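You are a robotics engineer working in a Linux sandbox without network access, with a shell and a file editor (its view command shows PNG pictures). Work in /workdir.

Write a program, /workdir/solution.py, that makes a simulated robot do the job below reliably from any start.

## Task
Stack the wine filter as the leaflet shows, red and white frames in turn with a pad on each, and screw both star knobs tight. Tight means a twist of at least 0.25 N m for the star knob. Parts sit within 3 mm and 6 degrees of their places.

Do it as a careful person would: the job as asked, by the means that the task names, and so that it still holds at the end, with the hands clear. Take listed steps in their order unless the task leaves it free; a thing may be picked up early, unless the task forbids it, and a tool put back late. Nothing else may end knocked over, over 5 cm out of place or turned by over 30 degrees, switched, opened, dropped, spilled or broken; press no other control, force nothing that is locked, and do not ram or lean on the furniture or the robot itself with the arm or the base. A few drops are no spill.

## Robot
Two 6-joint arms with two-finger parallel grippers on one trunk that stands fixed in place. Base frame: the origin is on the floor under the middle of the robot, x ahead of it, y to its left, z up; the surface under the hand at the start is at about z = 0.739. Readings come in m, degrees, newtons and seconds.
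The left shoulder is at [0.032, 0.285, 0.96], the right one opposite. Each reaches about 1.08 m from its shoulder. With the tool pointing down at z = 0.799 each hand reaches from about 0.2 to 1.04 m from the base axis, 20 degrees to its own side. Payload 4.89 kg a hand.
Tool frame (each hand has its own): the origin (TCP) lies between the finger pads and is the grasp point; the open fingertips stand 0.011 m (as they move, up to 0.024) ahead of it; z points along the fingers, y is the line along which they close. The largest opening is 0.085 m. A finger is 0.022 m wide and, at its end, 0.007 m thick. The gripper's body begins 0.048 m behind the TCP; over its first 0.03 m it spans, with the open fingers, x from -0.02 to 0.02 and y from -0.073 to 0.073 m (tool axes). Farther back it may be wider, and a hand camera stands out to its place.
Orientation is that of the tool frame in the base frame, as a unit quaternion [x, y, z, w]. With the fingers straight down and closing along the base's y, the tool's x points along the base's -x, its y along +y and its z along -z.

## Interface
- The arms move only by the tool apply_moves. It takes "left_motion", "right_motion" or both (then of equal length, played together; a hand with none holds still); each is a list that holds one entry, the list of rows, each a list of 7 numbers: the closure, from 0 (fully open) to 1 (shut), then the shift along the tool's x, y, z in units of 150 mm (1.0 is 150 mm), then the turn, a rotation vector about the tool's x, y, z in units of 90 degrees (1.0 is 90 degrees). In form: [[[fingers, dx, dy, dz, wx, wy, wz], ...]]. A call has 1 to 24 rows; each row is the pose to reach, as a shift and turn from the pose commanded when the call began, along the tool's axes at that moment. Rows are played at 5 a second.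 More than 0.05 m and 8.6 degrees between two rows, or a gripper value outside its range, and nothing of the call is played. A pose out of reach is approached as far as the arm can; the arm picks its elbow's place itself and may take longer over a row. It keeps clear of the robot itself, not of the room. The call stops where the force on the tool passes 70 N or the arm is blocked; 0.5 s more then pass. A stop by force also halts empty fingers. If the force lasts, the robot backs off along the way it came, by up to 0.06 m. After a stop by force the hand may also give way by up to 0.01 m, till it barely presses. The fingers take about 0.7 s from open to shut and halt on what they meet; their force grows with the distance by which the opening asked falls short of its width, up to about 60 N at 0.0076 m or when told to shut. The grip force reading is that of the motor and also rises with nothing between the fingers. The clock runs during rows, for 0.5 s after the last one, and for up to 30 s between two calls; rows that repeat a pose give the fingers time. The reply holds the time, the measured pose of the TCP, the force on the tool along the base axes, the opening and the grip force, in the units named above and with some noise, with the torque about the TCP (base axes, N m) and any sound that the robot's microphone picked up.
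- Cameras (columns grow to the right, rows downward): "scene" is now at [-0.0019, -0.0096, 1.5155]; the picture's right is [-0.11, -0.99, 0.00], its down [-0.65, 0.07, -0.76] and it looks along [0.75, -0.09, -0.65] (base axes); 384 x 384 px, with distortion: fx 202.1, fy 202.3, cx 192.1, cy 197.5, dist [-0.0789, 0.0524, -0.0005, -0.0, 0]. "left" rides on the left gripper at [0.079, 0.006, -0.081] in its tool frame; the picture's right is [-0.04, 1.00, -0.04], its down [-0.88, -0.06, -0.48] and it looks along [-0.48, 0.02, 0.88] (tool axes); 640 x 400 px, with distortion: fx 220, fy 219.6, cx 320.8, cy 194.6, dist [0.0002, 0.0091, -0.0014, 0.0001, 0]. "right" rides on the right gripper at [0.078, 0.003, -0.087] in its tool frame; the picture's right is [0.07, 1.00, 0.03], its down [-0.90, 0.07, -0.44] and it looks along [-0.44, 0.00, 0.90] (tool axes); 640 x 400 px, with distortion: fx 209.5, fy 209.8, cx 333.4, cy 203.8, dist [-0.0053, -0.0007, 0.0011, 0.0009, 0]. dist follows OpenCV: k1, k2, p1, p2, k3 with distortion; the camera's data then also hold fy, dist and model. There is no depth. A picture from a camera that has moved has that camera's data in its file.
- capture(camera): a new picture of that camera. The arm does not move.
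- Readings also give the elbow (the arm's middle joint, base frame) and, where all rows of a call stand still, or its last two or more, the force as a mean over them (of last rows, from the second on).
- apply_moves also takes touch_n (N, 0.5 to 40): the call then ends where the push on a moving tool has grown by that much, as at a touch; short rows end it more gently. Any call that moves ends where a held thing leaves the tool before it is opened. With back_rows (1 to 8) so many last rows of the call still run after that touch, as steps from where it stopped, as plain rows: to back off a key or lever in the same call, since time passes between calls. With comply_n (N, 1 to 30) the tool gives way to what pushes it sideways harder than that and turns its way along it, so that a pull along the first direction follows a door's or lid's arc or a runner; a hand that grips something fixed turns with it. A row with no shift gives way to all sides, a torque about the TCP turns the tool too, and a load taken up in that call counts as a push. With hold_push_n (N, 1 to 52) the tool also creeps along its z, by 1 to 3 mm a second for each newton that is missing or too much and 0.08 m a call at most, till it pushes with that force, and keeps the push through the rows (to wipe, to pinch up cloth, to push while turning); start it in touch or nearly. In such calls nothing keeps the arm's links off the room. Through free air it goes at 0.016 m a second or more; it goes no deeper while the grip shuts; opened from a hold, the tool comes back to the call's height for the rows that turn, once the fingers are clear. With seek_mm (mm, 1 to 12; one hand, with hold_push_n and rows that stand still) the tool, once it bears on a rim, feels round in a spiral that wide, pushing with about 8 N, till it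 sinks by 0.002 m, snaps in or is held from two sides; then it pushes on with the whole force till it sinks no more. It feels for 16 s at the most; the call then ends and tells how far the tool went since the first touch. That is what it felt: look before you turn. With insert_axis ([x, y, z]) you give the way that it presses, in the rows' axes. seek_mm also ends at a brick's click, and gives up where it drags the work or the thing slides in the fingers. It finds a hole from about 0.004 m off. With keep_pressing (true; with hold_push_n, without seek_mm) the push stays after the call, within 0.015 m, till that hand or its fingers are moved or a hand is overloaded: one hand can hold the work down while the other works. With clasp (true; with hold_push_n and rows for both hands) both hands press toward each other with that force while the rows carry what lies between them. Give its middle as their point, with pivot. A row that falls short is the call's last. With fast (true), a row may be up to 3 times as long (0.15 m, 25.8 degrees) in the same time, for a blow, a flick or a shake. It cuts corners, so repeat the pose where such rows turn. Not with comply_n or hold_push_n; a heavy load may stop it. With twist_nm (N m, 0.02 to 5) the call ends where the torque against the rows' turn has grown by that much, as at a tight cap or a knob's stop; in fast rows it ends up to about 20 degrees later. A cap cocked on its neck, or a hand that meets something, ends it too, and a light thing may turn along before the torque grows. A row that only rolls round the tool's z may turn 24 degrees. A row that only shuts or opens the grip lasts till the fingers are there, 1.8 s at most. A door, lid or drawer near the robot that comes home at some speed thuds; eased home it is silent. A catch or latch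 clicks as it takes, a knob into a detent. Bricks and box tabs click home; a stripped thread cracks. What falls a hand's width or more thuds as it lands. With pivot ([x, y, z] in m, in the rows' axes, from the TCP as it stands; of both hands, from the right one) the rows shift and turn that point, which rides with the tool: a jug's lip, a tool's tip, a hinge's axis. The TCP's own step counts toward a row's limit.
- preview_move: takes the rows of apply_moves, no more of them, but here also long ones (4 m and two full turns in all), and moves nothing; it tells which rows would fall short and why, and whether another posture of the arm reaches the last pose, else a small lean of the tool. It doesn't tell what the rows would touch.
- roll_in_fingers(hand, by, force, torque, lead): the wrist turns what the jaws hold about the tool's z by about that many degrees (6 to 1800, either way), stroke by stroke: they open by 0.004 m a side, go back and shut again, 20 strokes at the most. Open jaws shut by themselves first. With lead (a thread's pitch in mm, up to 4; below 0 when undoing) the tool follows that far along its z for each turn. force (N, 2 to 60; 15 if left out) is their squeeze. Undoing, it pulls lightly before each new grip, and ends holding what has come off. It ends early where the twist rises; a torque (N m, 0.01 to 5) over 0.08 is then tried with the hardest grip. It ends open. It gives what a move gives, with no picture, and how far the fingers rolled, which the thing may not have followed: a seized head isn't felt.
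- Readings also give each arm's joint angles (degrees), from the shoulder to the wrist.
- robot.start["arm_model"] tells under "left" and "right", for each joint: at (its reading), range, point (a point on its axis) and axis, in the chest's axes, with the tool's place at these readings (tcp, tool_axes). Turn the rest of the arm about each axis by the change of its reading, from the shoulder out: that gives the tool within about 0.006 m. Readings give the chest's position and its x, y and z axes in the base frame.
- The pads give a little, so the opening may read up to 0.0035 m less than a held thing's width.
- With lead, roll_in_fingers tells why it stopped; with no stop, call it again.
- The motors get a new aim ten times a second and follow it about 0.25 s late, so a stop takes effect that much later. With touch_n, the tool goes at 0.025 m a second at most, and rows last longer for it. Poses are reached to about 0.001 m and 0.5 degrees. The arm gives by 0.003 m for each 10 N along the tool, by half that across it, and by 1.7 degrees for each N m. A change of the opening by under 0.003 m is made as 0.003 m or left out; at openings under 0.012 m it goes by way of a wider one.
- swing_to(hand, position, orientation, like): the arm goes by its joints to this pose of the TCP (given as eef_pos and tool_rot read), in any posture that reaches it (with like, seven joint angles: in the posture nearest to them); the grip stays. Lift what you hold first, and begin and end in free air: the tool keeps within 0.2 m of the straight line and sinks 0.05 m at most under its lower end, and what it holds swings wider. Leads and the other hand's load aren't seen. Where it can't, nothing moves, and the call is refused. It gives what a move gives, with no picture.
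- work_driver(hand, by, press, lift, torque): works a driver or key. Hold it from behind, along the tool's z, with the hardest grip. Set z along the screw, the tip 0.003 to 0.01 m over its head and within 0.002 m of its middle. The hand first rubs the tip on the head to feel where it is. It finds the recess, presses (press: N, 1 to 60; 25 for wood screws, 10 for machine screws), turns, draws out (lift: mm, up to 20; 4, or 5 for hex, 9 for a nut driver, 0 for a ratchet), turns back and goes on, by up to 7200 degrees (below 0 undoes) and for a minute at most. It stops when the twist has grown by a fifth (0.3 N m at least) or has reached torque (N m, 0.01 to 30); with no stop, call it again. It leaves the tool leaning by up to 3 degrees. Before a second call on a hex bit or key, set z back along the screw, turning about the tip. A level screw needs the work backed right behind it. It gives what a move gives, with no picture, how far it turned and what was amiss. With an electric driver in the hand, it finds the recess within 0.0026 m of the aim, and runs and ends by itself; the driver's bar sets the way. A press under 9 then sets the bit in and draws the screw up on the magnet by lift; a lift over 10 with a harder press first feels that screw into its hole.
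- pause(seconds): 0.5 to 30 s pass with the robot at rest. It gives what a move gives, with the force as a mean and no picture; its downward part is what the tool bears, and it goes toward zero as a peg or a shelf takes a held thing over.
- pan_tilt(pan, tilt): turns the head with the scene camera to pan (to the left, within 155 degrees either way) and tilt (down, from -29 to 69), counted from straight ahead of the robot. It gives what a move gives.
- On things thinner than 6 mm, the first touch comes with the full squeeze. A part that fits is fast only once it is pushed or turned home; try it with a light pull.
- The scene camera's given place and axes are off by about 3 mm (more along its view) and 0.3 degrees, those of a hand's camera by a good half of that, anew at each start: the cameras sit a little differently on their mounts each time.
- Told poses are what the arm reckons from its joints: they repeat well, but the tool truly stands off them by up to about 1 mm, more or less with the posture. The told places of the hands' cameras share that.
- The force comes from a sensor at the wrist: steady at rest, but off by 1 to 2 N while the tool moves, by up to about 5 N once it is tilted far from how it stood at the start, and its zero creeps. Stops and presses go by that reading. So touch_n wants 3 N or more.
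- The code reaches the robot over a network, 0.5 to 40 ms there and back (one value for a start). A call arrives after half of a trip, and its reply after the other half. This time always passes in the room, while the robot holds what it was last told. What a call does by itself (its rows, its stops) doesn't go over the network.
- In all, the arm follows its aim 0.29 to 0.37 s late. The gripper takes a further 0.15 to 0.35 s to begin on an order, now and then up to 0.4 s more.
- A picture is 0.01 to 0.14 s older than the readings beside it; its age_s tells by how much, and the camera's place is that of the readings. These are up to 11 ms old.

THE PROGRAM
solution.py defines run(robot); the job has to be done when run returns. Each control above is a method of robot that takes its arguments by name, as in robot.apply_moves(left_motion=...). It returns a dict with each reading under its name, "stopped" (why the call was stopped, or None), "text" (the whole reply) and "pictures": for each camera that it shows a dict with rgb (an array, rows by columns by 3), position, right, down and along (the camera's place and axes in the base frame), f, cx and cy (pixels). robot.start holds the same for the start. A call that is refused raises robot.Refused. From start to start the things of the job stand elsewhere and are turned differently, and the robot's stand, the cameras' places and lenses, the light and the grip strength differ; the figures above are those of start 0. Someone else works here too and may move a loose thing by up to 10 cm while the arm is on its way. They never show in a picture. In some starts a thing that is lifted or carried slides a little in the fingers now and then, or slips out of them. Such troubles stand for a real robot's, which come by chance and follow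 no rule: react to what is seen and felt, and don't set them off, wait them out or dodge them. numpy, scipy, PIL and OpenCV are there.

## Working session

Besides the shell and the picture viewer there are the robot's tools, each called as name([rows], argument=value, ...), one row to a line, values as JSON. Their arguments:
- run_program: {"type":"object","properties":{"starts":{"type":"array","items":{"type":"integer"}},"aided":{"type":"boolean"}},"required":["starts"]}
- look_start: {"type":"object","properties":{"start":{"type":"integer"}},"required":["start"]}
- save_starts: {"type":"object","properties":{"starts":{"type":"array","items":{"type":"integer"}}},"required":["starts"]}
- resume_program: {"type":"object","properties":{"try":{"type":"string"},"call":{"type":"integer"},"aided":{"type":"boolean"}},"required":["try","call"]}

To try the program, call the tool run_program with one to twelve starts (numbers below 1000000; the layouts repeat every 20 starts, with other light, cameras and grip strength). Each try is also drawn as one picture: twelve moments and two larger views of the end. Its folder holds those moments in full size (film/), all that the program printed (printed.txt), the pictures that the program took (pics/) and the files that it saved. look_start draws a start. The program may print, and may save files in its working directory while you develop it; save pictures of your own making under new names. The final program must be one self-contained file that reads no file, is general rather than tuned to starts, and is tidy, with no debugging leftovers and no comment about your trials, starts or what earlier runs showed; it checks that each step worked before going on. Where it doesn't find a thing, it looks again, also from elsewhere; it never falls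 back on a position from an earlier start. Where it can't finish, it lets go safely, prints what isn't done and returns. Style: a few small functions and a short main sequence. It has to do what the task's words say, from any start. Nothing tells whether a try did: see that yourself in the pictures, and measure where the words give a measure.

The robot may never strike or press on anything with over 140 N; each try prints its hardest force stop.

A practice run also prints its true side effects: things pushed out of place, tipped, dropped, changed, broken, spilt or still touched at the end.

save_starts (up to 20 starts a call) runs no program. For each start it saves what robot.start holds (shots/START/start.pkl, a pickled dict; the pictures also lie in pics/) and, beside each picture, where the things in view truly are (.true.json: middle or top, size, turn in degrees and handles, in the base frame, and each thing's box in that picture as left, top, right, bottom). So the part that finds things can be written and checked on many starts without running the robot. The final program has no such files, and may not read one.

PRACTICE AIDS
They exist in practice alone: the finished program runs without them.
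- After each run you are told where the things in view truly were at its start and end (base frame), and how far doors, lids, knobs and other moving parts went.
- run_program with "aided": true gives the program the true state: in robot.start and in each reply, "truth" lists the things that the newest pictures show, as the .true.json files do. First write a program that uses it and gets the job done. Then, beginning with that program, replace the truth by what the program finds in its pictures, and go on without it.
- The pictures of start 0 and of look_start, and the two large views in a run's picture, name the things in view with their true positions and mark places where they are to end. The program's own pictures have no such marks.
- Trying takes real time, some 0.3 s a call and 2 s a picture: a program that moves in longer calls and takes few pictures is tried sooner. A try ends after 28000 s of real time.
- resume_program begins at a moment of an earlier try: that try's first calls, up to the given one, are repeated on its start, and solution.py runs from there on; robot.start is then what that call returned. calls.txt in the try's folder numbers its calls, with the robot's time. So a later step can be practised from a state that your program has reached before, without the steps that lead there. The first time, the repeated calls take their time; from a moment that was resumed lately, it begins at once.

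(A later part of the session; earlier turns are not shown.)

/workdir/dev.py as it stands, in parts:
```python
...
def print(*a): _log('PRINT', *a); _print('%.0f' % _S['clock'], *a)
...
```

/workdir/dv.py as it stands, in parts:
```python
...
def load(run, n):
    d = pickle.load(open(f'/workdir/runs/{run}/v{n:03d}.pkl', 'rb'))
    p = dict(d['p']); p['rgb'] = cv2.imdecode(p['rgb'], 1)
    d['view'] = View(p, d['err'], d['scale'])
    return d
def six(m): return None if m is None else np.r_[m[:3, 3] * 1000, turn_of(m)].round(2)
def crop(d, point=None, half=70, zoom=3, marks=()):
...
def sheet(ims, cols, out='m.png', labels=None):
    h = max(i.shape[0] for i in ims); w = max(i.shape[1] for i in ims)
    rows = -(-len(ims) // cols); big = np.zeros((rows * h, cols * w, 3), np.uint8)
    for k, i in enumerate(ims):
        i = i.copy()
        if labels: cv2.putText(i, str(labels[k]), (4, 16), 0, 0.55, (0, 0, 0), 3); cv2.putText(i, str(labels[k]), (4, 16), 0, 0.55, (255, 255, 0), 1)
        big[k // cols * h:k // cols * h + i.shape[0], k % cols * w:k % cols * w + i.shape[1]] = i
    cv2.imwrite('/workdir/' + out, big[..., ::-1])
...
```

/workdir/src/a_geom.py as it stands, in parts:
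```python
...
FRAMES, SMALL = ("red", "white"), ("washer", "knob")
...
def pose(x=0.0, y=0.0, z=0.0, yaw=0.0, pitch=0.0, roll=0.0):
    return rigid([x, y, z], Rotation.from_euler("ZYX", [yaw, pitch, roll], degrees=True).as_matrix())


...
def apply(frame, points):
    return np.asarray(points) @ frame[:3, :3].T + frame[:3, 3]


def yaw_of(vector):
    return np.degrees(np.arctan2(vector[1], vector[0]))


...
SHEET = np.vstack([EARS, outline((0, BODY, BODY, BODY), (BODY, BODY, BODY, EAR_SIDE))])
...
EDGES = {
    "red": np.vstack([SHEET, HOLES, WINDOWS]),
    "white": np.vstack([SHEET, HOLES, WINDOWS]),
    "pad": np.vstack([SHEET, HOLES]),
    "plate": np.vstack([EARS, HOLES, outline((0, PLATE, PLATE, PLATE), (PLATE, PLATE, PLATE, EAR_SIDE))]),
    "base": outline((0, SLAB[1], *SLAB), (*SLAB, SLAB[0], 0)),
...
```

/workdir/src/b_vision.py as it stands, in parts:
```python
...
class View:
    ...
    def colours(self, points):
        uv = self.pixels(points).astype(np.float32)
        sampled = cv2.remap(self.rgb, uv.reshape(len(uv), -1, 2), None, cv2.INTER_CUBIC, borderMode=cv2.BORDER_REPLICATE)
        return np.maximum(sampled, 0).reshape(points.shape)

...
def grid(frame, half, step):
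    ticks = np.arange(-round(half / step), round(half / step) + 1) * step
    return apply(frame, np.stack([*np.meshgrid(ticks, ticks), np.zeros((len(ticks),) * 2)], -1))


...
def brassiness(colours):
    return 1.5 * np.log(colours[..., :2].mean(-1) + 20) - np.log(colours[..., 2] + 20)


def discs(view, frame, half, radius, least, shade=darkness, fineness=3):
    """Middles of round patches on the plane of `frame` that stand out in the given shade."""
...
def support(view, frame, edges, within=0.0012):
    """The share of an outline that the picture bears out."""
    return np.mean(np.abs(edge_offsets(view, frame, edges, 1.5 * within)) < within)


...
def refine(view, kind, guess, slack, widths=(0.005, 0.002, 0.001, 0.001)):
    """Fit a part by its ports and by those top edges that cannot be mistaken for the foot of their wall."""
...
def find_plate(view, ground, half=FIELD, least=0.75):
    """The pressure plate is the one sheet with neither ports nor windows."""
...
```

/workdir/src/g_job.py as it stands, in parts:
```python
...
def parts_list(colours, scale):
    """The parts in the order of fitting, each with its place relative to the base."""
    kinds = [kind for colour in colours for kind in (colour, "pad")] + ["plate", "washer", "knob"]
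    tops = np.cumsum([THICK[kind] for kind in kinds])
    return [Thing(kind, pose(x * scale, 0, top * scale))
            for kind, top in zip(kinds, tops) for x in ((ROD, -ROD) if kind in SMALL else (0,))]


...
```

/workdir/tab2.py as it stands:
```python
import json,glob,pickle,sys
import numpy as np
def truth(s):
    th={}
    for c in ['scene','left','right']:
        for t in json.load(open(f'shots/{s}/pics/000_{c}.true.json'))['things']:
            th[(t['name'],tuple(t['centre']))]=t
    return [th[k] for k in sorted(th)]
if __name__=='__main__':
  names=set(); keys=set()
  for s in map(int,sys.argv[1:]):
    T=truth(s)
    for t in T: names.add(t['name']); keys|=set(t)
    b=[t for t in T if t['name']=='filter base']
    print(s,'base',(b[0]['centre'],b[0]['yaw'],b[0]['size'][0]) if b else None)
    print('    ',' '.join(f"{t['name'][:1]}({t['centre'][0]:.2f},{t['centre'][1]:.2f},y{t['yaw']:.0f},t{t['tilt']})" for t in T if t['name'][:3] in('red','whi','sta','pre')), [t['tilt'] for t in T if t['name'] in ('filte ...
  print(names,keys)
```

```bash
cd /workdir && awk '$1>1417' runs/014_start42/log.txt | grep -v "joints allow" | grep -v "\['thread_on'\]  " | grep -v "LOGERR"| cut -c1-170 | head -50; echo; awk '/===== 11 knob/,0' runs/014_start43/log.txt | grep -v "joints allow" | grep -v "\['thread_on'\]  " | grep -v "see_held\|LOGERR" | cut -c1-170 | sed -E "s/ +\. l \['thread_on'\] TOUCH (\[[^]]*\]).*F (\[[^]]*\]).*/ t \1 \2/" | head -100
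```

```text
1417.7      . l ['thread_on'] TOUCH [-53.   -1.2 119.3] lag [-0.5 -0.   0. ] [-0.  -0.1  0. ] F [-0.  -0.2 -0.1] w 0.0307
1417.7    see_held v135 [ 0.  0.  0. -0.  0.  0.] at [-53.04  -1.18 102.8 ] yaw -59.98 tilt 0.1
1422.2      . l ['thread_on'] TOUCH [-53.4   1.3 113.9] lag [-1.1 -0.1  0. ] [-0.  -0.1  0. ] F [-1.8 -0.4 -2. ] w 0.0307
1422.2    see_held v136 [ 0.  0.  0. -0.  0.  0.] at [-53.36   1.34  97.4 ] yaw -59.98 tilt 0.1
1425.8      . l ['start_thread']  [-53.3   0.8 113.4] lag [-2.8  1.2  0. ] [ 0.  -0.1  0.1] F [-6.9  1.3  4.8] w 0.0307 T [-0.17  0.07  0.04] yaw 34.1
1428.0      . l ['start_thread']  [-53.3   0.8 113.4] lag [-2.8  1.2  0. ] [ 0.  -0.1  0. ] F [-0.2 -0.6 -1.4] w 0.0409
1431.6      . l ['start_thread']  [-53.   -0.5 110.7] lag [-1.1 -0.5 -2.7] [0.1 0.2 0.2] F [ 0.2 -0.1 -1.6] w 0.0409
1488.6    ROLL ['fingers rolled: 840.0', 'strokes: 6'] [-53.5   0.9 109.   -0.2   0.2 -59.9] [-0.4  0.5 -1.7] [-0.06 -0.07  0.01] 0.0456
1546.5    ROLL ['fingers rolled: 840.0', 'strokes: 6'] [-53.3   0.8 107.1   0.   -1.1 -59.5] [ 0.3  0.  -1.9] [-0.01  0.04 -0.01] 0.0456
1612.6    STOP the twist at the wrist rose to the torque asked for
1612.6    ROLL ['fingers rolled: 713.0', 'strokes: 7', 'stopped: the twist at the wrist rose to the torque asked for'] [-53.5   0.7 106.   -0.1   0.4  49. ] [ 0.2  0.3 -1
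1620.6       . l ['wrench']  [-53.    1.6 103.7] lag [0.5 0.9 0. ] [-0.3 -0.1  0.3] F [-5.7 -2.8 24.8] w 0.0307 T [-0.01  0.19  0.15] yaw 139.9
1624.3       . l ['wrench'] SHORT [-53.6   1.1  93.3] lag [0. 0. 0.] [ 0. -0.  0.] F [-0.1 -0.4 -0.8] w 0.0484
1624.3    wrench 0.15
1632.0       . l ['wrench']  [-52.2   2.5  91. ] lag [1.4 1.4 0. ] [-1.  -0.8  0.2] F [-2.7 -1.5 25.1] w 0.0307 T [-0.55  0.14  0.23] yaw 140.1
1634.4       . l ['wrench']  [-52.2   2.5  91.1] lag [1.4 1.4 0.1] [-1.  -0.6  0.1] F [-0.2  0.2 -1.7] w 0.0484
1635.4       . l ['wrench']  [-52.6  -0.8  86.5] lag [ 1.  -2.  -6.8] [-0.8 -0.  -0.6] F [ 0.4 -8.7 13.8] w 0.0505
1635.4    wrench 0.23
1637.4       . l ['wrench']  [-53.7   0.3  90.4] lag [-0.2 -0.8 -2.9] [-1.2 -0.2 -0.2] F [-5.6 -6.5 22. ] w 0.0341
1639.2     STOP stopped in row 7 (left hand): the torque grew by the amount asked; the commanded pose is now the measured one
1639.2       . l ['wrench'] TOUCH [-53.7   0.4  90.4] lag [0. 0. 0.] [-0.  0. -0.] F [-1.7 -5.7  2.4] w 0.0341 T [-0.17  0.04 -0.16] yaw 153.8
1642.6    wrench 0.4
1652.4       . l ['feel_top'] TOUCH [-51.8   0.1 119. ] lag [ 0.1  0.1 -0. ] [-0.1  0.2  0.2] F [-0.2 -0.3 -0.8] w 0.0
1652.4    feel_top 0.3
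1652.4  retighten> =====
1659.0     . l ['retighten']  [ 52.1   0.1 106. ] lag [0.2 0.1 0.3] [ 0.3 -0.1  0.1] F [-0.5  0.1 -1.1] w 0.0484
1667.2       . l ['wrench']  [ 50.9   0.6 104.6] lag [-1.   0.7  0. ] [ 0.3 -0.4  0.5] F [-7.6 -5.8 25.3] w 0.0344 T [0.07 0.   0.18] yaw 172.0
1670.9       . l ['wrench'] SHORT [51.7  0.9 93.4] lag [0. 0. 0.] [-0. -0.  0.] F [-0.4  0.1 -1.2] w 0.048
1670.9    wrench 0.16
1677.9       . l ['wrench']  [51.3  0.9 92.7] lag [-0.4  0.   0. ] [-0.3 -1.   0.5] F [-5.9 -1.4 25.6] w 0.0307 T [-0.13 -0.06  0.21] yaw 172.1
1681.5       . l ['wrench']  [50.7  4.1 88.1] lag [-1.   3.2 -5.3] [ 0.6 -0.5 -0.2] F [-2.7  8.4 13.3] w 0.0496
1681.5    wrench 0.21
1683.5       . l ['wrench']  [52.   3.5 90.1] lag [ 0.4  2.6 -3.3] [ 0.8 -0.3 -0.1] F [ 0.7  5.2 19.6] w 0.0335
1685.7     STOP stopped in row 8 (left hand): the torque grew by the amount asked; the commanded pose is now the measured one
1685.7       . l ['wrench'] TOUCH [52.1  3.  90.2] lag [0. 0. 0.] [0. 0. 0.] F [-1.6 -3.9  0.6] w 0.0332 T [-0.09 -0.06 -0.33] yaw -176.0
1689.2    wrench 0.4
1689.2  retighten> =====
1694.2     . l ['retighten']  [-52.1  -0.1 105.4] lag [-0.1 -0.1 -0.3] [-0.   0.1  0.5] F [-0.3 -0.6 -1.1] w 0.0477
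1701.6       . l ['wrench']  [-53.    0.9 101.6] lag [-1.   0.9  0. ] [ 0.3 -0.8  1.1] F [-7.1 -3.7 24.7] w 0.0313 T [-0.14  0.17  0.22] yaw 172.5
1705.4       . l ['wrench'] SHORT [-51.6  -0.2  93.4] lag [0. 0. 0.] [-0.  0. -0.] F [-0.5  0.4 -1.3] w 0.0477
1705.4    wrench 0.21
1714.2       . l ['wrench']  [-53.3   0.4  90.9] lag [-1.7  0.6  0. ] [-0.4 -0.2  0.4] F [-10.3  -7.7  26. ] w 0.0307 T [-0.39 -0.02  0.38] yaw 172.2
1717.9       . l ['wrench']  [-50.2  -1.   86. ] lag [ 1.3 -0.7 -7.4] [-0.2  0.2 -0.2] F [ 2.6 -5.2  7.6] w 0.0499
1717.9    wrench 0.37
1719.3    . l [] SHORT [-52.1  -0.1 138.3] lag [0. 0. 0.] [-0.  0.  0.] F [-0.2 -0.6 -1.6] w 0.0484
1723.1  END cpu 100

 600.9  add> ===== 11 knob cpu 60
 608.0   examine v79 knob [-128.2  -53.9    1.3    0.     0.   117.4] -> [-128.7  -54.2    1.3    0.     0.   117.4]
 608.0   plan left cost 1 tip [ 0.  0. -6.] lean 0 place None
 616.6      . l ['pick']  [-128.6  -54.    17.9] lag [0.1 0.1 0.1] [-0.  -0.2 -0. ] F [0.1 0.1 0.3] w 0.0439
 618.7   pick 0.0312 [-0. -0.  0.]
 627.1 t [ 52.8  -0.3 114. ] [ 1.2 -0.3 -0.4]
 630.8      . l ['start_thread']  [ 52.8  -0.5 113.6] lag [ 0.1 -0.5  0. ] [ 0.1  0.  -0. ] F [ 0.2 -4.   2.9] w 0.0312 T [ 0.04 -0.04  0.05] yaw 38.6
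 694.2    ROLL ['fingers rolled: 840.0', 'strokes: 6'] [ 52.9  -0.9 110.5  -0.   -0.5 -60.2] [-0.2 -0.7  0. ] [ 0.1  -0.05  0.02] 0.0455
 757.0    ROLL ['fingers rolled: 840.0', 'strokes: 6'] [ 52.8  -1.2 109.4  -0.2  -0.3 -60. ] [0.  0.1 0.2] [ 0.   -0.02  0.01] 0.0455
 802.3    STOP the twist at the wrist rose to the torque asked for
 802.3    ROLL ['fingers rolled: 444.0', 'strokes: 5', 'stopped: the twist at the wrist rose to the torque asked for'] [ 52.6  -0.7 108.9   0.1  -0.3   7.9] [-0.4  0.6  0
 811.5       . l ['wrench']  [ 52.8  -0.5 108.5] lag [0.2 0.2 0. ] [ 0.3 -0.1  0.6] F [-2.7 -5.2 27.2] w 0.0312 T [0.02 0.31 0.15] yaw 144.8
 815.3       . l ['wrench'] SHORT [52.9 -0.3 96.4] lag [0. 0. 0.] [ 0. -0.  0.] F [0.  0.3 0.4] w 0.0476
 815.3    wrench 0.14
 822.5       . l ['wrench']  [53.2  0.2 95.3] lag [0.3 0.5 0. ] [-0.3 -0.4  0.2] F [-1.7 -3.6 26. ] w 0.0312 T [-0.16 -0.04  0.12] yaw 144.7
 826.2       . l ['wrench']  [52.9  1.4 89.6] lag [-0.   1.7 -6.8] [ 0.1 -0.5 -0.2] F [ 1.2  4.8 10.8] w 0.0489
 826.2    wrench 0.1
 828.3       . l ['wrench']  [53.4  1.1 91.9] lag [ 0.5  1.4 -4.5] [ 0.3 -0.3 -0. ] F [ 1.8  2.7 15.3] w 0.0341
 836.6       . l ['wrench']  [53.6  0.7 92.2] lag [0.7 1.  0. ] [-0.2 -0.2  0.5] F [-0.4 -2.  25.4] w 0.0312 T [0.05 0.17 0.16] yaw 145.0
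 840.3       . l ['wrench']  [53.4  2.2 89.3] lag [ 0.5  2.6 -7.1] [ 0.2 -0.4 -0.3] F [ 1.7  4.6 10.8] w 0.0489
 840.3    wrench 0.3
 842.4       . l ['wrench']  [53.5  1.3 91.8] lag [ 0.6  1.6 -4.6] [ 0.2 -0.4 -0. ] F [ 2.1  2.9 15.3] w 0.0341
 850.3       . l ['wrench']  [53.7  1.  92.1] lag [0.8 1.3 0. ] [-0.1 -0.2  0.3] F [ 0.5 -2.8 25. ] w 0.0312 T [0.14 0.09 0.18] yaw 144.8
 854.1       . l ['wrench']  [53.5  2.1 89.3] lag [ 0.6  2.4 -7.1] [ 0.3 -0.5 -0.4] F [ 2.3  4.7 10.7] w 0.0484
 854.1    wrench 0.35
 855.5       . l ['see_fitted'] SHORT [ 52.4  -0.8 137.3] lag [0. 0. 0.] [-0. -0.  0.] F [-0.5  0.2  0.2] w 0.0484
 864.1       . l ['feel_top'] TOUCH [ 52.8  -0.1 120.4] lag [ 0.2 -0.1  0. ] [0.1 0.1 0.5] F [-0.3  0.3  1. ] w 0.0
 864.1    feel_top 0.5
 864.1  add> ===== 12 knob cpu 64
 873.4   examine v85 knob [144.  -95.   -8.3   0.    0.  119.7] -> [134.2 -94.7   1.3   0.    0.  121.7]
 873.4   plan left cost 0 tip [ 0.  0. -6.] lean 0 place None
 881.0      . l ['pick']  [133.7 -94.7  17.8] lag [-0.5 -0.  -0. ] [-0.  0. -0.] F [-0.8 -0.3  0.7] w 0.0445
 883.1   pick 0.0312 [-0.  0.  0.]
 890.6 t [-53.    0.3 120.2] [-0.4  0.4  0.1]
 894.3 t [-52.3   0.2 120.1] [-1.5  0.4  0.4]
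 898.2 t [-52.3  -0.9 120.2] [0.  0.2 1.1]
 902.2 t [-53.2  -0.2 120.4] [-0.4  0.6  0.8]
 906.2 t [-52.3  -0.1 120.2] [-0.5  0.4 -0.2]
 910.0 t [-52.    0.2 120.2] [-1.2 -0.   0.7]
 913.9 t [-51.9  -1.  120.1] [-0.2  0.2 -0.3]
 917.8 t [-53.7   0.1 120. ] [-0.5 -0.1  1.5]
 921.9 t [-51.5   0.4 120.4] [-0.6  0.4  0.8]
 925.8 t [-53.2  -1.3 120.4] [-0.4  0.3  0.7]
 929.7 t [-53.4   1.4 120.3] [ 0.2 -0.   0.9]
 933.7 t [-51.2  -1.3 120.1] [-0.2  0.9  1.1]
 937.7 t [-54.5  -0.3 120.1] [ 0.3 -0.1  0.6]
 941.7 t [-51.4   1.8 120.3] [ 0.3 -0.3  1.1]
 945.7 t [-52.3  -1.8 120.2] [0.  0.1 0.4]
 949.7 t [-54.2   1.  120.1] [-0.6  0.1  1.3]
 953.7 t [-52.9   0.1 120.1] [ 0.3 -0.2  0.6]
 957.5 t [-52.2   0.5 120.2] [-0.2  0.1  0.6]
 961.4 t [-51.8  -0.5 120.1] [-0.   0.6  0.6]
 965.4 t [-53.2   0.2 120.3] [-0.3 -0.4  0.9]
 969.4 t [-51.2   0.5 120.1] [0.3 0.4 1.6]
 973.4 t [-53.1  -0.9 120.4] [-0.3  0.1  0.8]
 977.4 t [-53.4   2.1 119.5] [0.1 0.8 0.7]
 981.3 t [-51.1  -0.5 120.3] [-1.   0.6  1. ]
 985.1 t [-53.9   0.1 119.9] [-0.7  0.1  0.4]
 989.2 t [-51.5   1.8 120.2] [-0.4  0.4  0.8]
 993.2 t [-52.9  -1.5 120.3] [0.3 0.1 1.3]
 997.1 t [-54.3   1.2 120.3] [-0.6 -0.1  1.3]
1001.0 t [-50.8  -0.1 120.3] [-0.4  0.8  0.8]
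1005.0 t [-53.8  -1.6 120.2] [-0.9  0.2  0.2]
1009.0 t [-52.2   2.3 120.3] [-0.6  0.2  0.3]
1012.9 t [-51.   -1.3 120.4] [ 0.4 -0.2  0.7]
1016.7 t [-54.9   1.2 120.2] [-0.6  0.3  1.1]
1020.6 t [-50.9   1.7 120.2] [-0.4  0.2  1.3]
1024.5 t [-53.5  -2.2 120.2] [ 0.2 -0.8  1.3]
1029.6 t [-53.9   2.8 113.8] [-0.7 -0.7  1. ]
1033.3      . l ['start_thread']  [-54.    2.1 113.5] lag [-3.9  2.2  0. ] [ 0.3 -0.2 -0.1] F [-9.7  5.1  3.5] w 0.0312 T [-0.38 -0.19  0.02] yaw 38.2
1035.6      . l ['start_thread']  [-54.    1.8 113.5] lag [-3.9  1.9  0. ] [ 0.2 -0.2 -0.3] F [ 0.2 -0.2  0.6] w 0.0416
1097.5    ROLL ['fingers rolled: 840.0', 'strokes: 6'] [-53.6   2.3 110.6   0.1  -0.7 -59.8] [-0.8  0.6  0. ] [-0.06 -0.12  0.  ] 0.0455
1162.2    ROLL ['fingers rolled: 840.0', 'strokes: 6'] [-53.8   1.7 108.7   0.2  -0.2 -59.8] [-0.3 -0.1  0.3] [ 0.05 -0.05  0.01] 0.0455
1209.6    STOP the twist at the wrist rose to the torque asked for
1209.6    ROLL ['fingers rolled: 455.0', 'strokes: 5', 'stopped: the twist at the wrist rose to the torque asked for'] [-53.8   1.7 108.    0.3  -0.2  19.4] [ 0.5 -0.2 -0
1218.6       . l ['wrench']  [-54.    1.7 108.1] lag [-0.2 -0.1  0. ] [-0.3 -0.4  0.3] F [-0.1 -7.3 26.6] w 0.0351 T [0.2  0.24 0.04] yaw 144.3
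1222.4       . l ['wrench'] SHORT [-53.9   1.8  96.2] lag [0. 0. 0.] [-0. -0.  0.] F [-0.8  0.1  0.3] w 0.0476
1222.4    wrench 0.04
1236.6    STOP the twist at the wrist rose to the torque asked for
1236.6    ROLL ['fingers rolled: 13.0', 'strokes: 2', 'stopped: the twist at the wrist rose to the torque asked for'] [-54.    2.2  96.1   0.    0.3  41.4] [0.8 0.  0.3] 
1245.0       . l ['wrench']  [-53.1   2.   94.1] lag [ 0.9 -0.1  0. ] [ 0.  -0.4  0.4] F [ 0.2 -3.7 23.5] w 0.0312 T [-0.28  0.22  0.24] yaw 144.4
1248.8       . l ['wrench']  [-54.3   0.7  89. ] lag [-0.3 -1.5 -7.1] [-0.5  0.4 -0.5] F [-1.6 -6.  12.6] w 0.0489
1248.8    wrench 0.24
1250.8       . l ['wrench']  [-53.8   1.5  91.7] lag [ 0.1 -0.6 -4.4] [-0.4 -0.2  0. ] F [-0.6 -3.3 17.3] w 0.0341
1257.5       . l ['wrench']  [-52.8   2.4  92.1] lag [1.1 0.2 0. ] [-0.2 -0.3  0.4] F [ 2.1 -2.7 22.2] w 0.0312 T [ 0.11 -0.44  0.18] yaw 144.4
1261.7       . l ['wrench']  [-54.2   0.4  89.3] lag [-0.3 -1.8 -6.8] [-0.4  0.3 -0.5] F [-1.9 -6.  11.2] w 0.0489
1261.7    wrench 0.4
1263.2       . l ['see_fitted']  [-53.4   1.5 138.3] lag [  0.5  -0.7 -11.7] [ 0.1  0.1 -0.1] F [-0.7  0.5 -0.3] w 0.0484
1265.0       . l ['see_fitted'] SHORT [ -0.2  39.5 138. ] lag [0. 0. 0.] [-0. -0.  0.] F [-0.3 -0.4  0.3] w 0.0853
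1273.0       . l ['feel_top'] TOUCH [-52.3   0.5 120.4] lag [ 0.4  0.5 -0. ] [ 0.1 -0.2 -0. ] F [0.1 0.5 0.9] w 0.0
1273.0    feel_top 0.5
1273.0  retighten> =====
1279.8     . l ['retighten']  [ 52.9  -0.1 106.3] lag [ 0.3 -0.1 -0.6] [ 0.4 -0.1 -0.1] F [-0.5  0.5 -0.1] w 0.0476
1286.9       . l ['wrench']  [ 52.4  -0.4 106. ] lag [-0.3 -0.4  0. ] [ 0.1 -0.5  0.6] F [-3.6 -6.8 25.2] w 0.0351 T [ 0.29 -0.06  0.28] yaw 174.8
1290.7       . l ['wrench'] SHORT [52.4  0.  94.9] lag [0. 0. 0.] [-0.  0.  0.] F [0.1 0.1 0.5] w 0.0481
1290.7    wrench 0.27
1293.6     STOP stopped in row 2 (left hand): the torque grew by the amount asked; the commanded pose is now the measured one
1293.6       . l ['wrench'] TOUCH [52.5 -0.7 94.8] lag [0. 0. 0.] [-0. -0.  0.] F [-5.2 -0.4  2.7] w 0.0312 T [-0.49  0.47  0.2 ] yaw -171.2
1296.3    wrench 0.4
1296.3  retighten> =====
```

```bash
cd /workdir && cat > t21.py <<'E'
from dv import *
ims=[];lab=[]
for run in ('014_start42','014_start43'):
    for f in sorted(glob.glob(f'runs/{run}/v*.pkl')):
        n=int(f[-7:-4])
        if n<55: continue
        d=load(run,n)
        if d['ctx'][-1]!='see_fitted': continue
        s=d['scale']; parts=parts_list(2*FRAMES,s); seat=d['base']@parts[8].pose
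        r=[six(inv(seat)@p.pose) for p in find_plate(d['view'],seat,0.1,0.5)]
        fr=refine(d['view'],'plate',seat,[.005,.005,0,0,0,3])
        tr=[(t['centre'],t['yaw']) for t in d['truth'] if 'base' in t['name']]
        print(run,n,d['clock'],r,'direct',six(inv(seat)@fr),support(d['view'],fr,SHEET).round(2),six(d['base'])[[0,1,5]],tr)
        if d['clock']>800 or not ims:
            ims.append(crop(d,seat[:3,3],110,2,[(apply(seat,EDGES['plate'][:,0]*s),(255,0,0))])); lab.append(n)
sheet(ims[:2]+ims[-2:],2,labels=lab[:2]+lab[-2:])
E
python3 t21.py
```

```text
014_start42 58 525.8 [array([ 0.55, -0.21, -1.12,  0.71, -0.29, -0.1 ])] direct [ 0.87 -0.3   0.    0.    0.   -0.05] 0.98 [637.88  15.84 -84.13] [([0.628, 0.016, 0.804], -84.0)]
014_start42 64 556.8 [array([ 0.62, -0.17, -0.55,  0.23,  0.06, -0.07])] direct [ 0.62 -0.22  0.    0.    0.   -0.09] 0.99 [637.88  15.84 -84.13] [([0.628, 0.016, 0.804], -84.0)]
014_start42 70 586.7 [array([ 0.78, -1.63,  1.31,  2.  , -1.92, -1.28])] direct [ 0.71 -0.37  0.    0.    0.   -0.07] 0.98 [637.88  15.84 -84.13] [([0.628, 0.016, 0.804], -84.0)]
014_start42 76 835.9 [array([ 0.58, -2.69,  2.77,  3.85,  0.29, -0.35])] direct [ 0.51 -0.42  0.    0.    0.   -0.51] 0.86 [637.88  15.84 -84.13] [([0.628, 0.016, 0.804], -84.0)]
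014_start42 80 873.3 [array([ 0.37, -0.53,  3.38,  4.27, -2.4 , -1.48])] direct [ 0.12 -0.86  0.    0.    0.   -0.11] 0.68 [635.27  14.99 -84.47] [([0.628, 0.016, 0.804], -84.0)]
014_start42 102 1127.0 [array([-0.16,  0.37,  3.21,  3.81, -2.35,  0.12])] direct [-0.35 -0.09  0.    0.    0.    1.53] 0.64 [634.78  14.57 -86.03] [([0.628, 0.016, 0.804], -84.0)]
014_start42 109 1211.1 [array([ 0.21,  0.32,  3.22,  3.59, -2.23,  0.15])] direct [-0.05 -0.19  0.    0.    0.    1.57] 0.66 [634.78  14.57 -86.03] [([0.628, 0.016, 0.804], -84.0)]
014_start42 137 1645.8 [array([-0.2 , -0.71,  3.62,  5.63,  0.73,  1.85])] direct [-0.3  -0.52  0.    0.    0.    1.84] 0.58 [634.78  14.57 -86.03] [([0.628, 0.015, 0.804], -84.0)]
014_start43 58 503.0 [] direct [-1.44 -2.37  0.    0.    0.    0.23] 0.57 [746.46 191.36 -81.35] [([0.736, 0.19, 0.798], -81.0)]
014_start43 62 529.2 [array([ 0.65,  0.42, -2.61,  0.66,  0.16, -0.04])] direct [ 0.31 -0.5   0.    0.    0.   -0.09] 0.8 [746.46 191.36 -81.35] [([0.736, 0.19, 0.798], -81.0)]
014_start43 68 560.9 [array([ 0.63,  0.74, -2.54,  0.54,  0.39,  0.  ])] direct [ 1.08 -0.21  0.    0.    0.   -0.05] 0.8 [746.46 191.36 -81.35] [([0.736, 0.19, 0.798], -81.0)]
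014_start43 76 600.9 [array([ 0.38, -0.29, -1.1 ,  2.13,  0.07,  0.04])] direct [ 0.16 -0.2   0.    0.    0.   -0.09] 0.91 [746.46 191.36 -81.35] [([0.736, 0.19, 0.798], -81.0)]
014_start43 82 857.4 [array([ 0.49, -3.11,  1.43,  8.17,  0.06, -0.35])] direct [ 0.1   0.39  0.    0.    0.   -0.37] 0.83 [746.46 191.36 -81.35] [([0.736, 0.19, 0.798], -82.0)]
014_start43 123 1266.3 [array([-0.43,  2.07, -2.69,  1.54,  0.02,  0.31])] direct [-0.84 -1.42  0.    0.    0.    0.41] 0.56 [743.46 190.41 -81.69] [([0.734, 0.19, 0.798], -81.0)]
```

View /workdir/m.png

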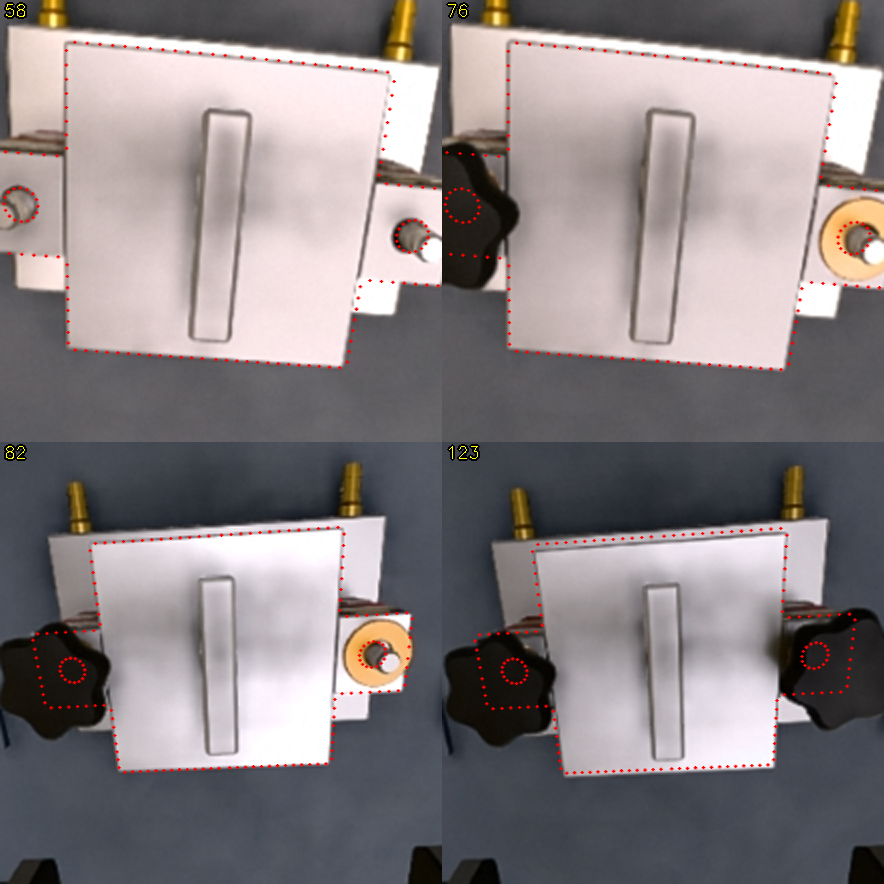

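```bash
cd /workdir && awk '/===== 8 plate/,/===== 11/' runs/014_start43/log.txt | grep -v "joints allow" | grep -v "\['thread_on'\]  " | cut -c1-170 | head -40; python3 dv.py 014_start43 base 3 1.6 54 58 62 >/dev/null; cp m.png m1.png; python3 dv.py 014_start42 tip 3 3 74 75 125 126 135 136
```

```text
 503.0  add> ===== 8 plate cpu 51
 505.1   examine v59 plate [ 81.1 121.  -10.3   0.4  -0.  174.3] -> [ 81.5 120.6 -10.    0.2   0.1 174.3]
 505.1   plan left cost 1 tip [0. 0. 3.] lean 0 place None
 511.0      . l ['pick']  [ 81.6 121.   16.1] lag [-0.   0.4  0.1] [0.1 0.  0.1] F [-0.4  0.6  0. ] w 0.0239
 513.1   pick 0.0117 [ 0. -0. -0.]
 517.2    see_held v60 [ 0.09  0.39 -0.05 -0.11  0.15  0.09] at [  0.11  -0.14 103.76] yaw -0.06 tilt 0.1
 521.6    see_held v61 [-0.3  -0.21  0.47 -0.02  0.02 -0.  ] at [ 0.21  0.05 87.23] yaw -0.07 tilt 0.1
 523.9      . l ['lower']  [ 0.5  0.7 95.1] lag [0.3 0.2 0.3] [ 0.1  0.1 -0.1] F [ 0.  -0.5 -2.1] w 0.0117
 529.2    see_fitted v62 [ 0.65  0.42 -2.61  0.66  0.16 -0.04]
 529.2  add> ===== 9 washer cpu 53
 536.5   examine v65 washer [-125.1   45.7   -7.6    0.     0.     0. ] -> [-125.2   46.1   -7.7    0.     0.     0. ]
 536.5   plan left cost 0 tip [ 0.  0. -5.] lean 0 place None
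 543.5      . l ['pick']  [-124.9   46.4    9.9] lag [ 0.3  0.2 -0.4] [ 0.  -0.1  0.3] F [-0.3  0.1  0.2] w 0.0356
 545.6   pick 0.0229 [ 0. -0. -0.]
 549.9    see_held v66 [ 0.07 -0.16  0.    0.   -0.   -0.  ] at [52.87 -0.52 98.9 ] yaw -0.27 tilt 0.1
 554.3    see_held v67 [-0.28  0.19  0.    0.   -0.    0.  ] at [52.67 -0.04 81.2 ] yaw 0.30 tilt 0.2
 556.1      . l ['lower']  [52.8  0.  92.5] lag [ 0.2 -0.1  0.2] [-0.1 -0.1  0.3] F [-0.7 -0.1  0. ] w 0.0229
 560.9    see_fitted v68 [-0.1 -0.3  0.   0.   0.   0. ]
 560.9  add> ===== 10 washer cpu 56
 566.8   examine v71 washer [132.2  43.6  -7.6   0.    0.    0. ] -> [131.5  43.2  -7.9   0.    0.    0. ]
 566.8   plan left cost 1 tip [ 0.  0. -5.] lean 0 place None
 574.2      . l ['pick']  [131.6  43.1  10.2] lag [ 0.1 -0.   0.1] [-0.1  0.1 -0. ] F [-0.4 -1.2  1. ] w 0.0356
 576.3   pick 0.0216 [ 0. -0.  0.]
 580.6    see_held v72 [-0.01  2.    0.    0.   -0.   -0.  ] at [-52.54   1.81  99.6 ] yaw -0.04 tilt 0.2
 584.3      . l ['thread_on'] TOUCH [-52.8  -2.2 104.1] lag [-0.1 -0.1  0. ] [-0.1  0.2 -0. ] F [-0.9 -0.2  0.3] w 0.0216
 584.3    see_held v73 [ 0.2   0.18  0.    0.   -0.   -0.  ] at [-52.54  -0.05  86.09] yaw -0.04 tilt 0.3
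 588.6      . l ['thread_on'] TOUCH [-52.4  -3.  104.9] lag [ 0.1 -0.4  0. ] [-0.1  0.1 -0. ] F [-0.2 -0.3 -0.1] w 0.0216
 588.6    see_held v74 [-0.36  0.08  0.    0.    0.   -0.  ] at [-52.52  -0.8   86.89] yaw -0.04 tilt 0.2
 593.7    see_held v75 [ 0.25 -0.32  0.    0.   -0.   -0.  ] at [-52.83  -0.16  81.99] yaw -0.04 tilt 0.3
 595.4      . l ['lower']  [-52.7  -2.2  92.9] lag [0.7 0.  0.6] [-0.1  0.2 -0. ] F [ 0.1 -0.5  0.3] w 0.0216
 600.9    see_fitted v76 [ 0.42 -0.76  0.    0.    0.    0.  ]
 600.9  add> ===== 11 knob cpu 60
```

View /workdir/m1.png

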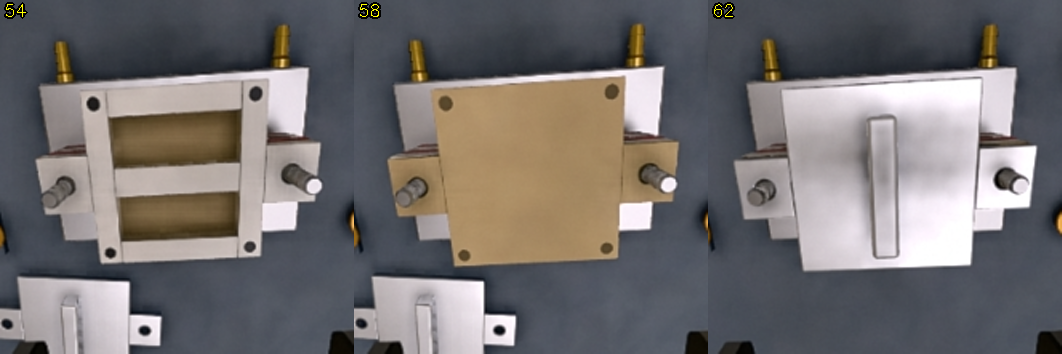

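View /workdir/m.png

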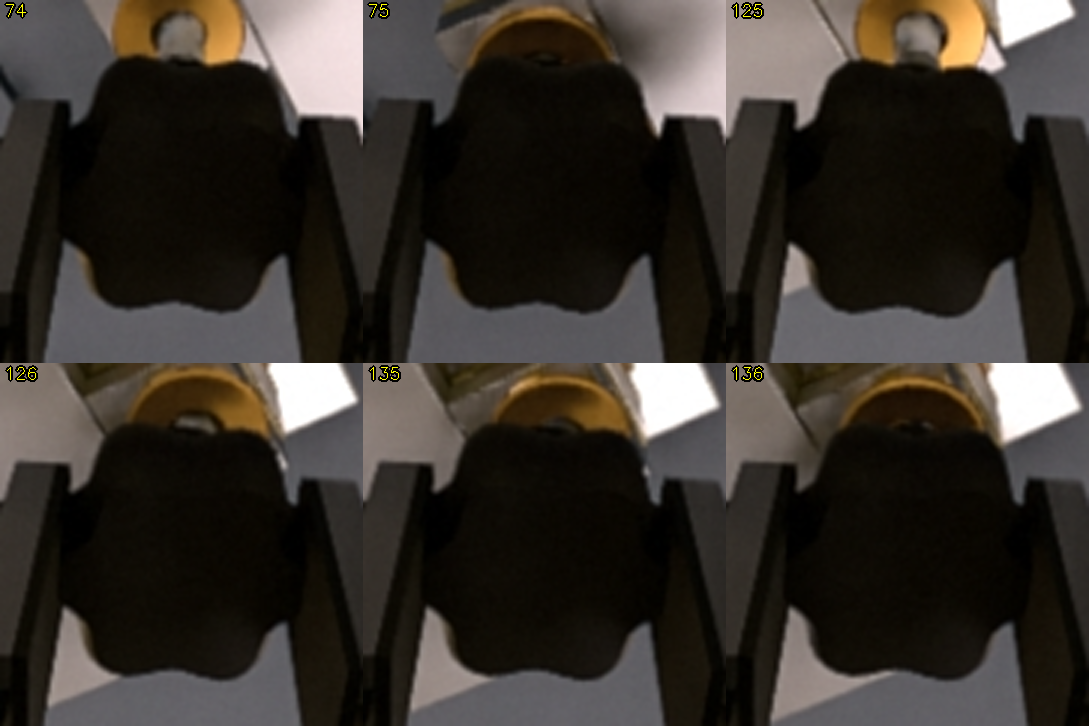

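```bash
cd /workdir && ls runs | tr '\n' ' '; cat > t22.py <<'E'
from dv import *
ims=[];lab=[]; idx={}
for rd in sorted(glob.glob('runs/01[2-9]_*')):
    run=rd[5:]; ns=[]
    for f in sorted(glob.glob(f'{rd}/v*.pkl')):
        d=pickle.load(open(f,'rb'))
        if d['ctx'] and d['ctx'][-1] in('see_fitted','seated'): ns.append(int(f[-7:-4]))
    idx[run]=ns
    if ns:
        d=load(run,ns[0]); s=d['scale']
        g=grid(d['base']@pose(0,-.06*s,-.0086*s)@np.diag([s,s,1,1]),0.1,0.0005)[150:251]
        c=d['view'].colours(g); b=brassiness(c)
        ims.append(np.vstack([np.uint8(np.clip(c,0,255)),np.uint8(np.clip((b-np.median(b))*100+60,0,255))[...,None].repeat(3,2)])); lab.append(run)
pickle.dump(idx,open('idx.pkl','wb')); print({k:len(v) for k,v in idx.items()})
sheet(ims[-15:],3,labels=lab[-15:])
E
python3 t22.py
```

```text
002_start1 003_start2 005_start2 006_start2 007_start2 008_start2 009_start2 010_start0 010_start1 010_start10 010_start15 010_start17 010_start19 010_start22 010_start29 010_start3 010_start5 010_start6 010_start7 011_start10 011_start2 012_start40 012_start41 012_start42 012_start43 012_start44 012_start45 012_start46 012_start47 012_start48 012_start49 012_start50 012_start51 013_start40 013_start42 013_start49 014_start42 014_start43 014_start49 {'012_start40': 0, '012_start41': 0, '012_start42': 0, '012_start43': 0, '012_start44': 0, '012_start45': 0, '012_start46': 0, '012_start47': 0, '012_start48': 0, '012_start49': 0, '012_start50': 0, '012_start51': 0, '013_start40': 8, '013_start42': 5, '013_start49': 12, '014_start42': 16, '014_start43': 14, '014_start49': 13}
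```

View /workdir/m.png

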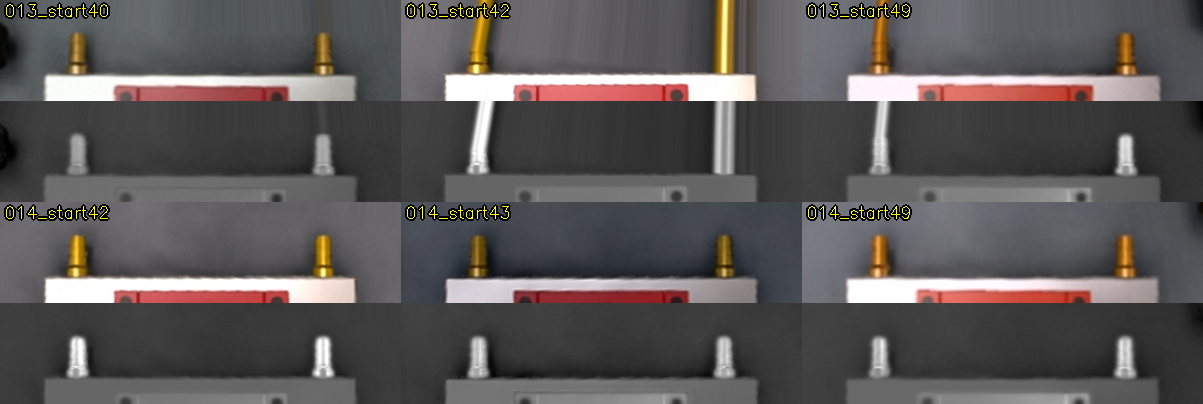

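```bash
cd /workdir && cat > t23.py <<'E'
from dv import *
import time
idx=pickle.load(open('idx.pkl','rb'))
BARBS=(0.0612,-0.0575,-0.0086)
def barb_line(view, base):
    level = base @ pose(0, *np.multiply(BARBS[1:], view.scale))
    spots = discs(view, level @ np.diag([1, 2.5, 1, 1]), 0.18, 0.0045, 0.7, brassiness, 6)
    for a, b in itertools.permutations(spots[:12], 2):
        if abs(norm(a - b) - 2 * BARBS[0] * view.scale) < 0.003 and (a - b) @ base[:3, 0] > 0.1:
            return pose(*(a + b) / 2, yaw_of(a - b)) @ inv(level) @ base, len(spots), norm(a-b)/view.scale*500
    return None,len(spots),0
for run in ('014_start42','014_start43','014_start49'):
    b0=None
    for n in idx[run]:
        d=load(run,n); b0=d['base'] if b0 is None else b0
        t=time.time(); r,k,h=barb_line(d['view'],b0)
        print(run,n,r is not None and six(inv(b0)@r)[[0,1,5]],k,'%.2f %.2f'%(h,time.time()-t))
E
python3 t23.py
```

```text
014_start42 24 [-0.04 -0.23  0.06] 2 61.34 0.10
014_start42 28 [-0.15 -0.32  0.08] 2 61.37 0.08
014_start42 33 [-0.15 -0.05  0.03] 2 61.35 0.07
014_start42 37 [ 0.01 -0.1   0.16] 2 61.27 0.08
014_start42 41 [-0.16 -0.24  0.08] 2 61.36 0.07
014_start42 45 [-0.22 -0.25  0.05] 2 61.33 0.07
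014_start42 50 [-0.19 -0.2   0.07] 2 61.33 0.07
014_start42 54 [-0.13 -0.31  0.05] 2 61.39 0.07
014_start42 58 [ 0.07 -0.17  0.06] 2 61.32 0.07
014_start42 64 [-0.29 -0.25  0.09] 2 61.43 0.08
014_start42 70 [-0.09 -0.36  0.07] 2 61.39 0.07
014_start42 76 [-0.14 -0.67 -0.39] 3 61.38 0.07
014_start42 80 [-0.19 -0.47 -0.33] 2 61.33 0.07
014_start42 102 [-0.32 -0.29 -0.23] 2 61.29 0.08
014_start42 109 [-0.09 -0.43 -0.22] 2 61.30 0.07
014_start42 137 [ 0.27 -0.75 -0.06] 2 61.37 0.07
014_start43 26 [-0.16 -0.19  0.08] 2 61.49 0.07
014_start43 30 [-0.11 -0.19  0.16] 2 61.43 0.07
014_start43 34 [0.   0.01 0.02] 2 61.48 0.07
014_start43 38 [-0.01 -0.06  0.15] 2 61.45 0.07
014_start43 40 [-0.23 -0.26  0.07] 2 61.47 0.07
014_start43 45 [-0.34 -0.32  0.07] 2 61.48 0.08
014_start43 49 [-0.36 -0.18  0.12] 2 61.51 0.08
014_start43 54 [-0.01 -0.04  0.05] 2 61.44 0.08
014_start43 58 [-0.2  -0.07  0.1 ] 2 61.45 0.07
014_start43 62 [ 0.02 -0.26  0.08] 2 61.42 0.08
014_start43 68 [-0.05  0.08  0.11] 2 61.39 0.08
014_start43 76 [-0.15 -0.03  0.11] 3 61.50 0.07
014_start43 82 [-0.27 -0.29 -0.13] 3 61.42 0.07
014_start43 123 [-0.64 -1.77  0.15] 2 61.44 0.07
014_start49 25 [-0.32 -0.38  0.2 ] 4 61.37 0.08
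014_start49 29 [ 0.04 -0.2   0.11] 3 61.36 0.08
014_start49 33 [-0.   -0.37  0.06] 4 61.36 0.08
014_start49 37 [-0.08 -0.26  0.13] 3 61.31 0.07
014_start49 42 [ 0.   -0.41  0.13] 3 61.35 0.08
014_start49 46 [-0.13 -0.2   0.13] 3 61.32 0.08
014_start49 50 [-0.14 -0.3   0.19] 3 61.36 0.08
014_start49 54 False 0 0.00 0.07
014_start49 70 False 1 0.00 0.07
014_start49 86 False 1 0.00 0.07
014_start49 102 False 1 0.00 0.08
014_start49 118 False 1 0.00 0.07
014_start49 134 False 1 0.00 0.08
```

```bash
cd /workdir && cat t1.py | head -50; cat ed.py; cat t11.py | head -60
```

```text
import glob
exec(''.join(open(f).read() for f in sorted(glob.glob('src/*.py'))))
np.set_printoptions(suppress=True,linewidth=200)
import pickle,glob,time,sys
STARTS=[0,1,22,3,5,6,7,29,10,15,17,19]
def snaps(s):
    out=[]
    for f in sorted(glob.glob(f'runs/010_start{s}/snap*.pkl')):
        d=pickle.load(open(f,'rb')); out.append((d['tag'],d['cam'],d['r']['pictures'][d['cam']]))
    return out
def truth(s): return pickle.load(open(f'runs/010_start{s}/truth.pkl','rb'))
def ground(v,z):
    p=v.on_level(v.eye+v.pose[:3,2]-[0,0,1],z); return pose(*p)
if __name__=='__main__':
  cal={}
  for s in STARTS:
    S=snaps(s); T=truth(s); B=[t for t in T if t['name']=='filter base'][0]; P=[t for t in T if t['name']=='filter pad'][0]
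    c=[]
    for tag,h,p in S[:2]:
        v=View(p,np.zeros(9),1.0)
        for both in squares(v,ground(v,0.767)):
            c+=[(round(support(v,f,EDGES['base'],0.002),2),f) for f in both]
    c.sort(key=lambda a:-a[0]); f=c[0][1]; base=pose(*f[:3,3],yaw_of(f[:3,0])%180-180)
    main=S[4][1]; touch=pickle.load(open(f'runs/010_start{s}/touch.pkl','rb'))[2]-0.0235
    obs=[]
    for tag,h,p in S[:9]:
        if tag=='cal' or h!=main:
            v=View(p,np.zeros(9),1.0)
            for f,g in squares(v,base):
                if apart(f,base)<0.03:
                    f=min((f@pose(yaw=a) for a in (0,90,180,270)),key=lambda f:norm(turn_of(inv(f)@base)))
                    obs.append((v,int(h!=main),*ports(v,f,0.002)))
    sl=np.array([.003]*3+[.2]*3+[.003,1,1])
    def mis(x):
        fr=at_height(base,touch)@pose(*x[:2]*.01,0,x[2]); r=[x[4:]]
        for v,k,n,uv in obs:
            v.correct(x[4+9*k:13+9*k]*sl); r.append((v.pixels(apply(fr,PORTS[n]*(1+.01*x[3])))-uv).ravel()/0.2)
        return np.concatenate(r)
    r=least_squares(mis,np.zeros(22)); x=r.x; fr=at_height(base,touch)@pose(*x[:2]*.01,0,x[2]); sc=1+.01*x[3]
    ts=(sum(B['size'])+sum(P['size'][:2]))/(0.152+0.115+0.101+0.128+0.081)
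    print(s,[float(a) for a,_ in c[:4]],[len(o[2])*(1-2*o[1]) for o in obs],'rms %.2f'%(r.fun[18:].std()*.2),'scale %.4f true %.4f'%(sc,ts),np.round(x[4:13]*sl*([1e3]*3+[1]*3+[100,1,1]),1),np.round(apply(inv(fr),B['centre'])*1000/sc,1),np.round((np.array(B['foot_top_z'])-touch)*1000/sc,1))
    cal[s]=(fr,sc,{main:x[4:13]*sl,('left' if main=='right' else 'right'):x[13:]*sl})
  pickle.dump(cal,open('cal.pkl','wb'))
def sub(path, old, new):
    path = path if '.' in path else __import__('glob').glob(f'/workdir/src/{path}_*.py')[0]
    s = open(path).read()
    assert s.count(old) == 1, (path, old, s.count(old))
    open(path, 'w').write(s.replace(old, new))
def between(path, a, b, new):
    path = path if '.' in path else __import__('glob').glob(f'/workdir/src/{path}_*.py')[0]
    s = open(path).read()
    i = s.index(a); j = s.index(b, i) if b else len(s)
    open(path, 'w').write(s[:i] + new + s[j:])
from t2 import *
import tab2
class R: start=pickle.load(open('shots/0/start.pkl','rb'))
def setup(T):
    B=[t for t in T if t['name']=='filter base']
    if not B: return None
    B=B[0]; b=Bench(R); sc=b.scale=B['size'][0]/.152
    b.base=at_height(pose(*B['centre'],B['yaw'])@pose(y=.0103*sc),B['foot_top_z'][0]-BOARD*sc)
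    b.main,b.helper=sorted((b.main,b.helper),key=lambda arm: arm.stretch(b.at(0, 0, 0.1, 90) @ DOWN))
    b.bare=[b.at(x, y, TABLE) for y in (-0.21, -0.26) for x in np.linspace(-0.24, 0.24, 7)]
    for t in T:
        k=NAME.get(t['name'])
        if k=='knob': b.things.append(Thing(k,pose(*t['centre'],t['yaw'],roll=90*round(t['tilt']/90))@pose(z=.006)))
        elif k: b.things.append(Thing(k,pose(*top(t,sc),t['yaw'] if k!='washer' else B['yaw'])))
    return b
for s in range(40):
    b=setup(truth(s) if s in STARTS else tab2.truth(s))
    if not b: continue
    out=[]; t0=time.time()
    for th in list(b.things):
        steps=[]; p0=th.pose
        for n in range(5):
            try: g,place=plan(b,th)
            except Lost: steps.append('FAIL%s'%np.round(th.pose[:2,3],2)); break
            tool=th.pose@g.tool; tipp=apply(g.tool,[0,0,TIP])
            steps.append('%s%d%s/c%d'%(g.arm.side[0],round(180-tilt_of(tool)),'e' if abs(tipp[0])>.03 else 's' if abs(tipp[1])>.03 else '',g.cost-80*(not g.direct)))
            if place is None: break
            th.pose=place
            if th.kind=='knob' and attitude(place)==90: th.pose=pose(*place[:3,3],yaw_of(place[:3,2])+90,roll=90)
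        if len(steps)>1 or g.cost>10 or 'FAIL' in steps[0]: out.append(th.kind+':'+'>'.join(steps))
        th.pose=p0
    print(s,b.main.side[0],len(b.things),'%.1fs'%(time.time()-t0),*out)
```

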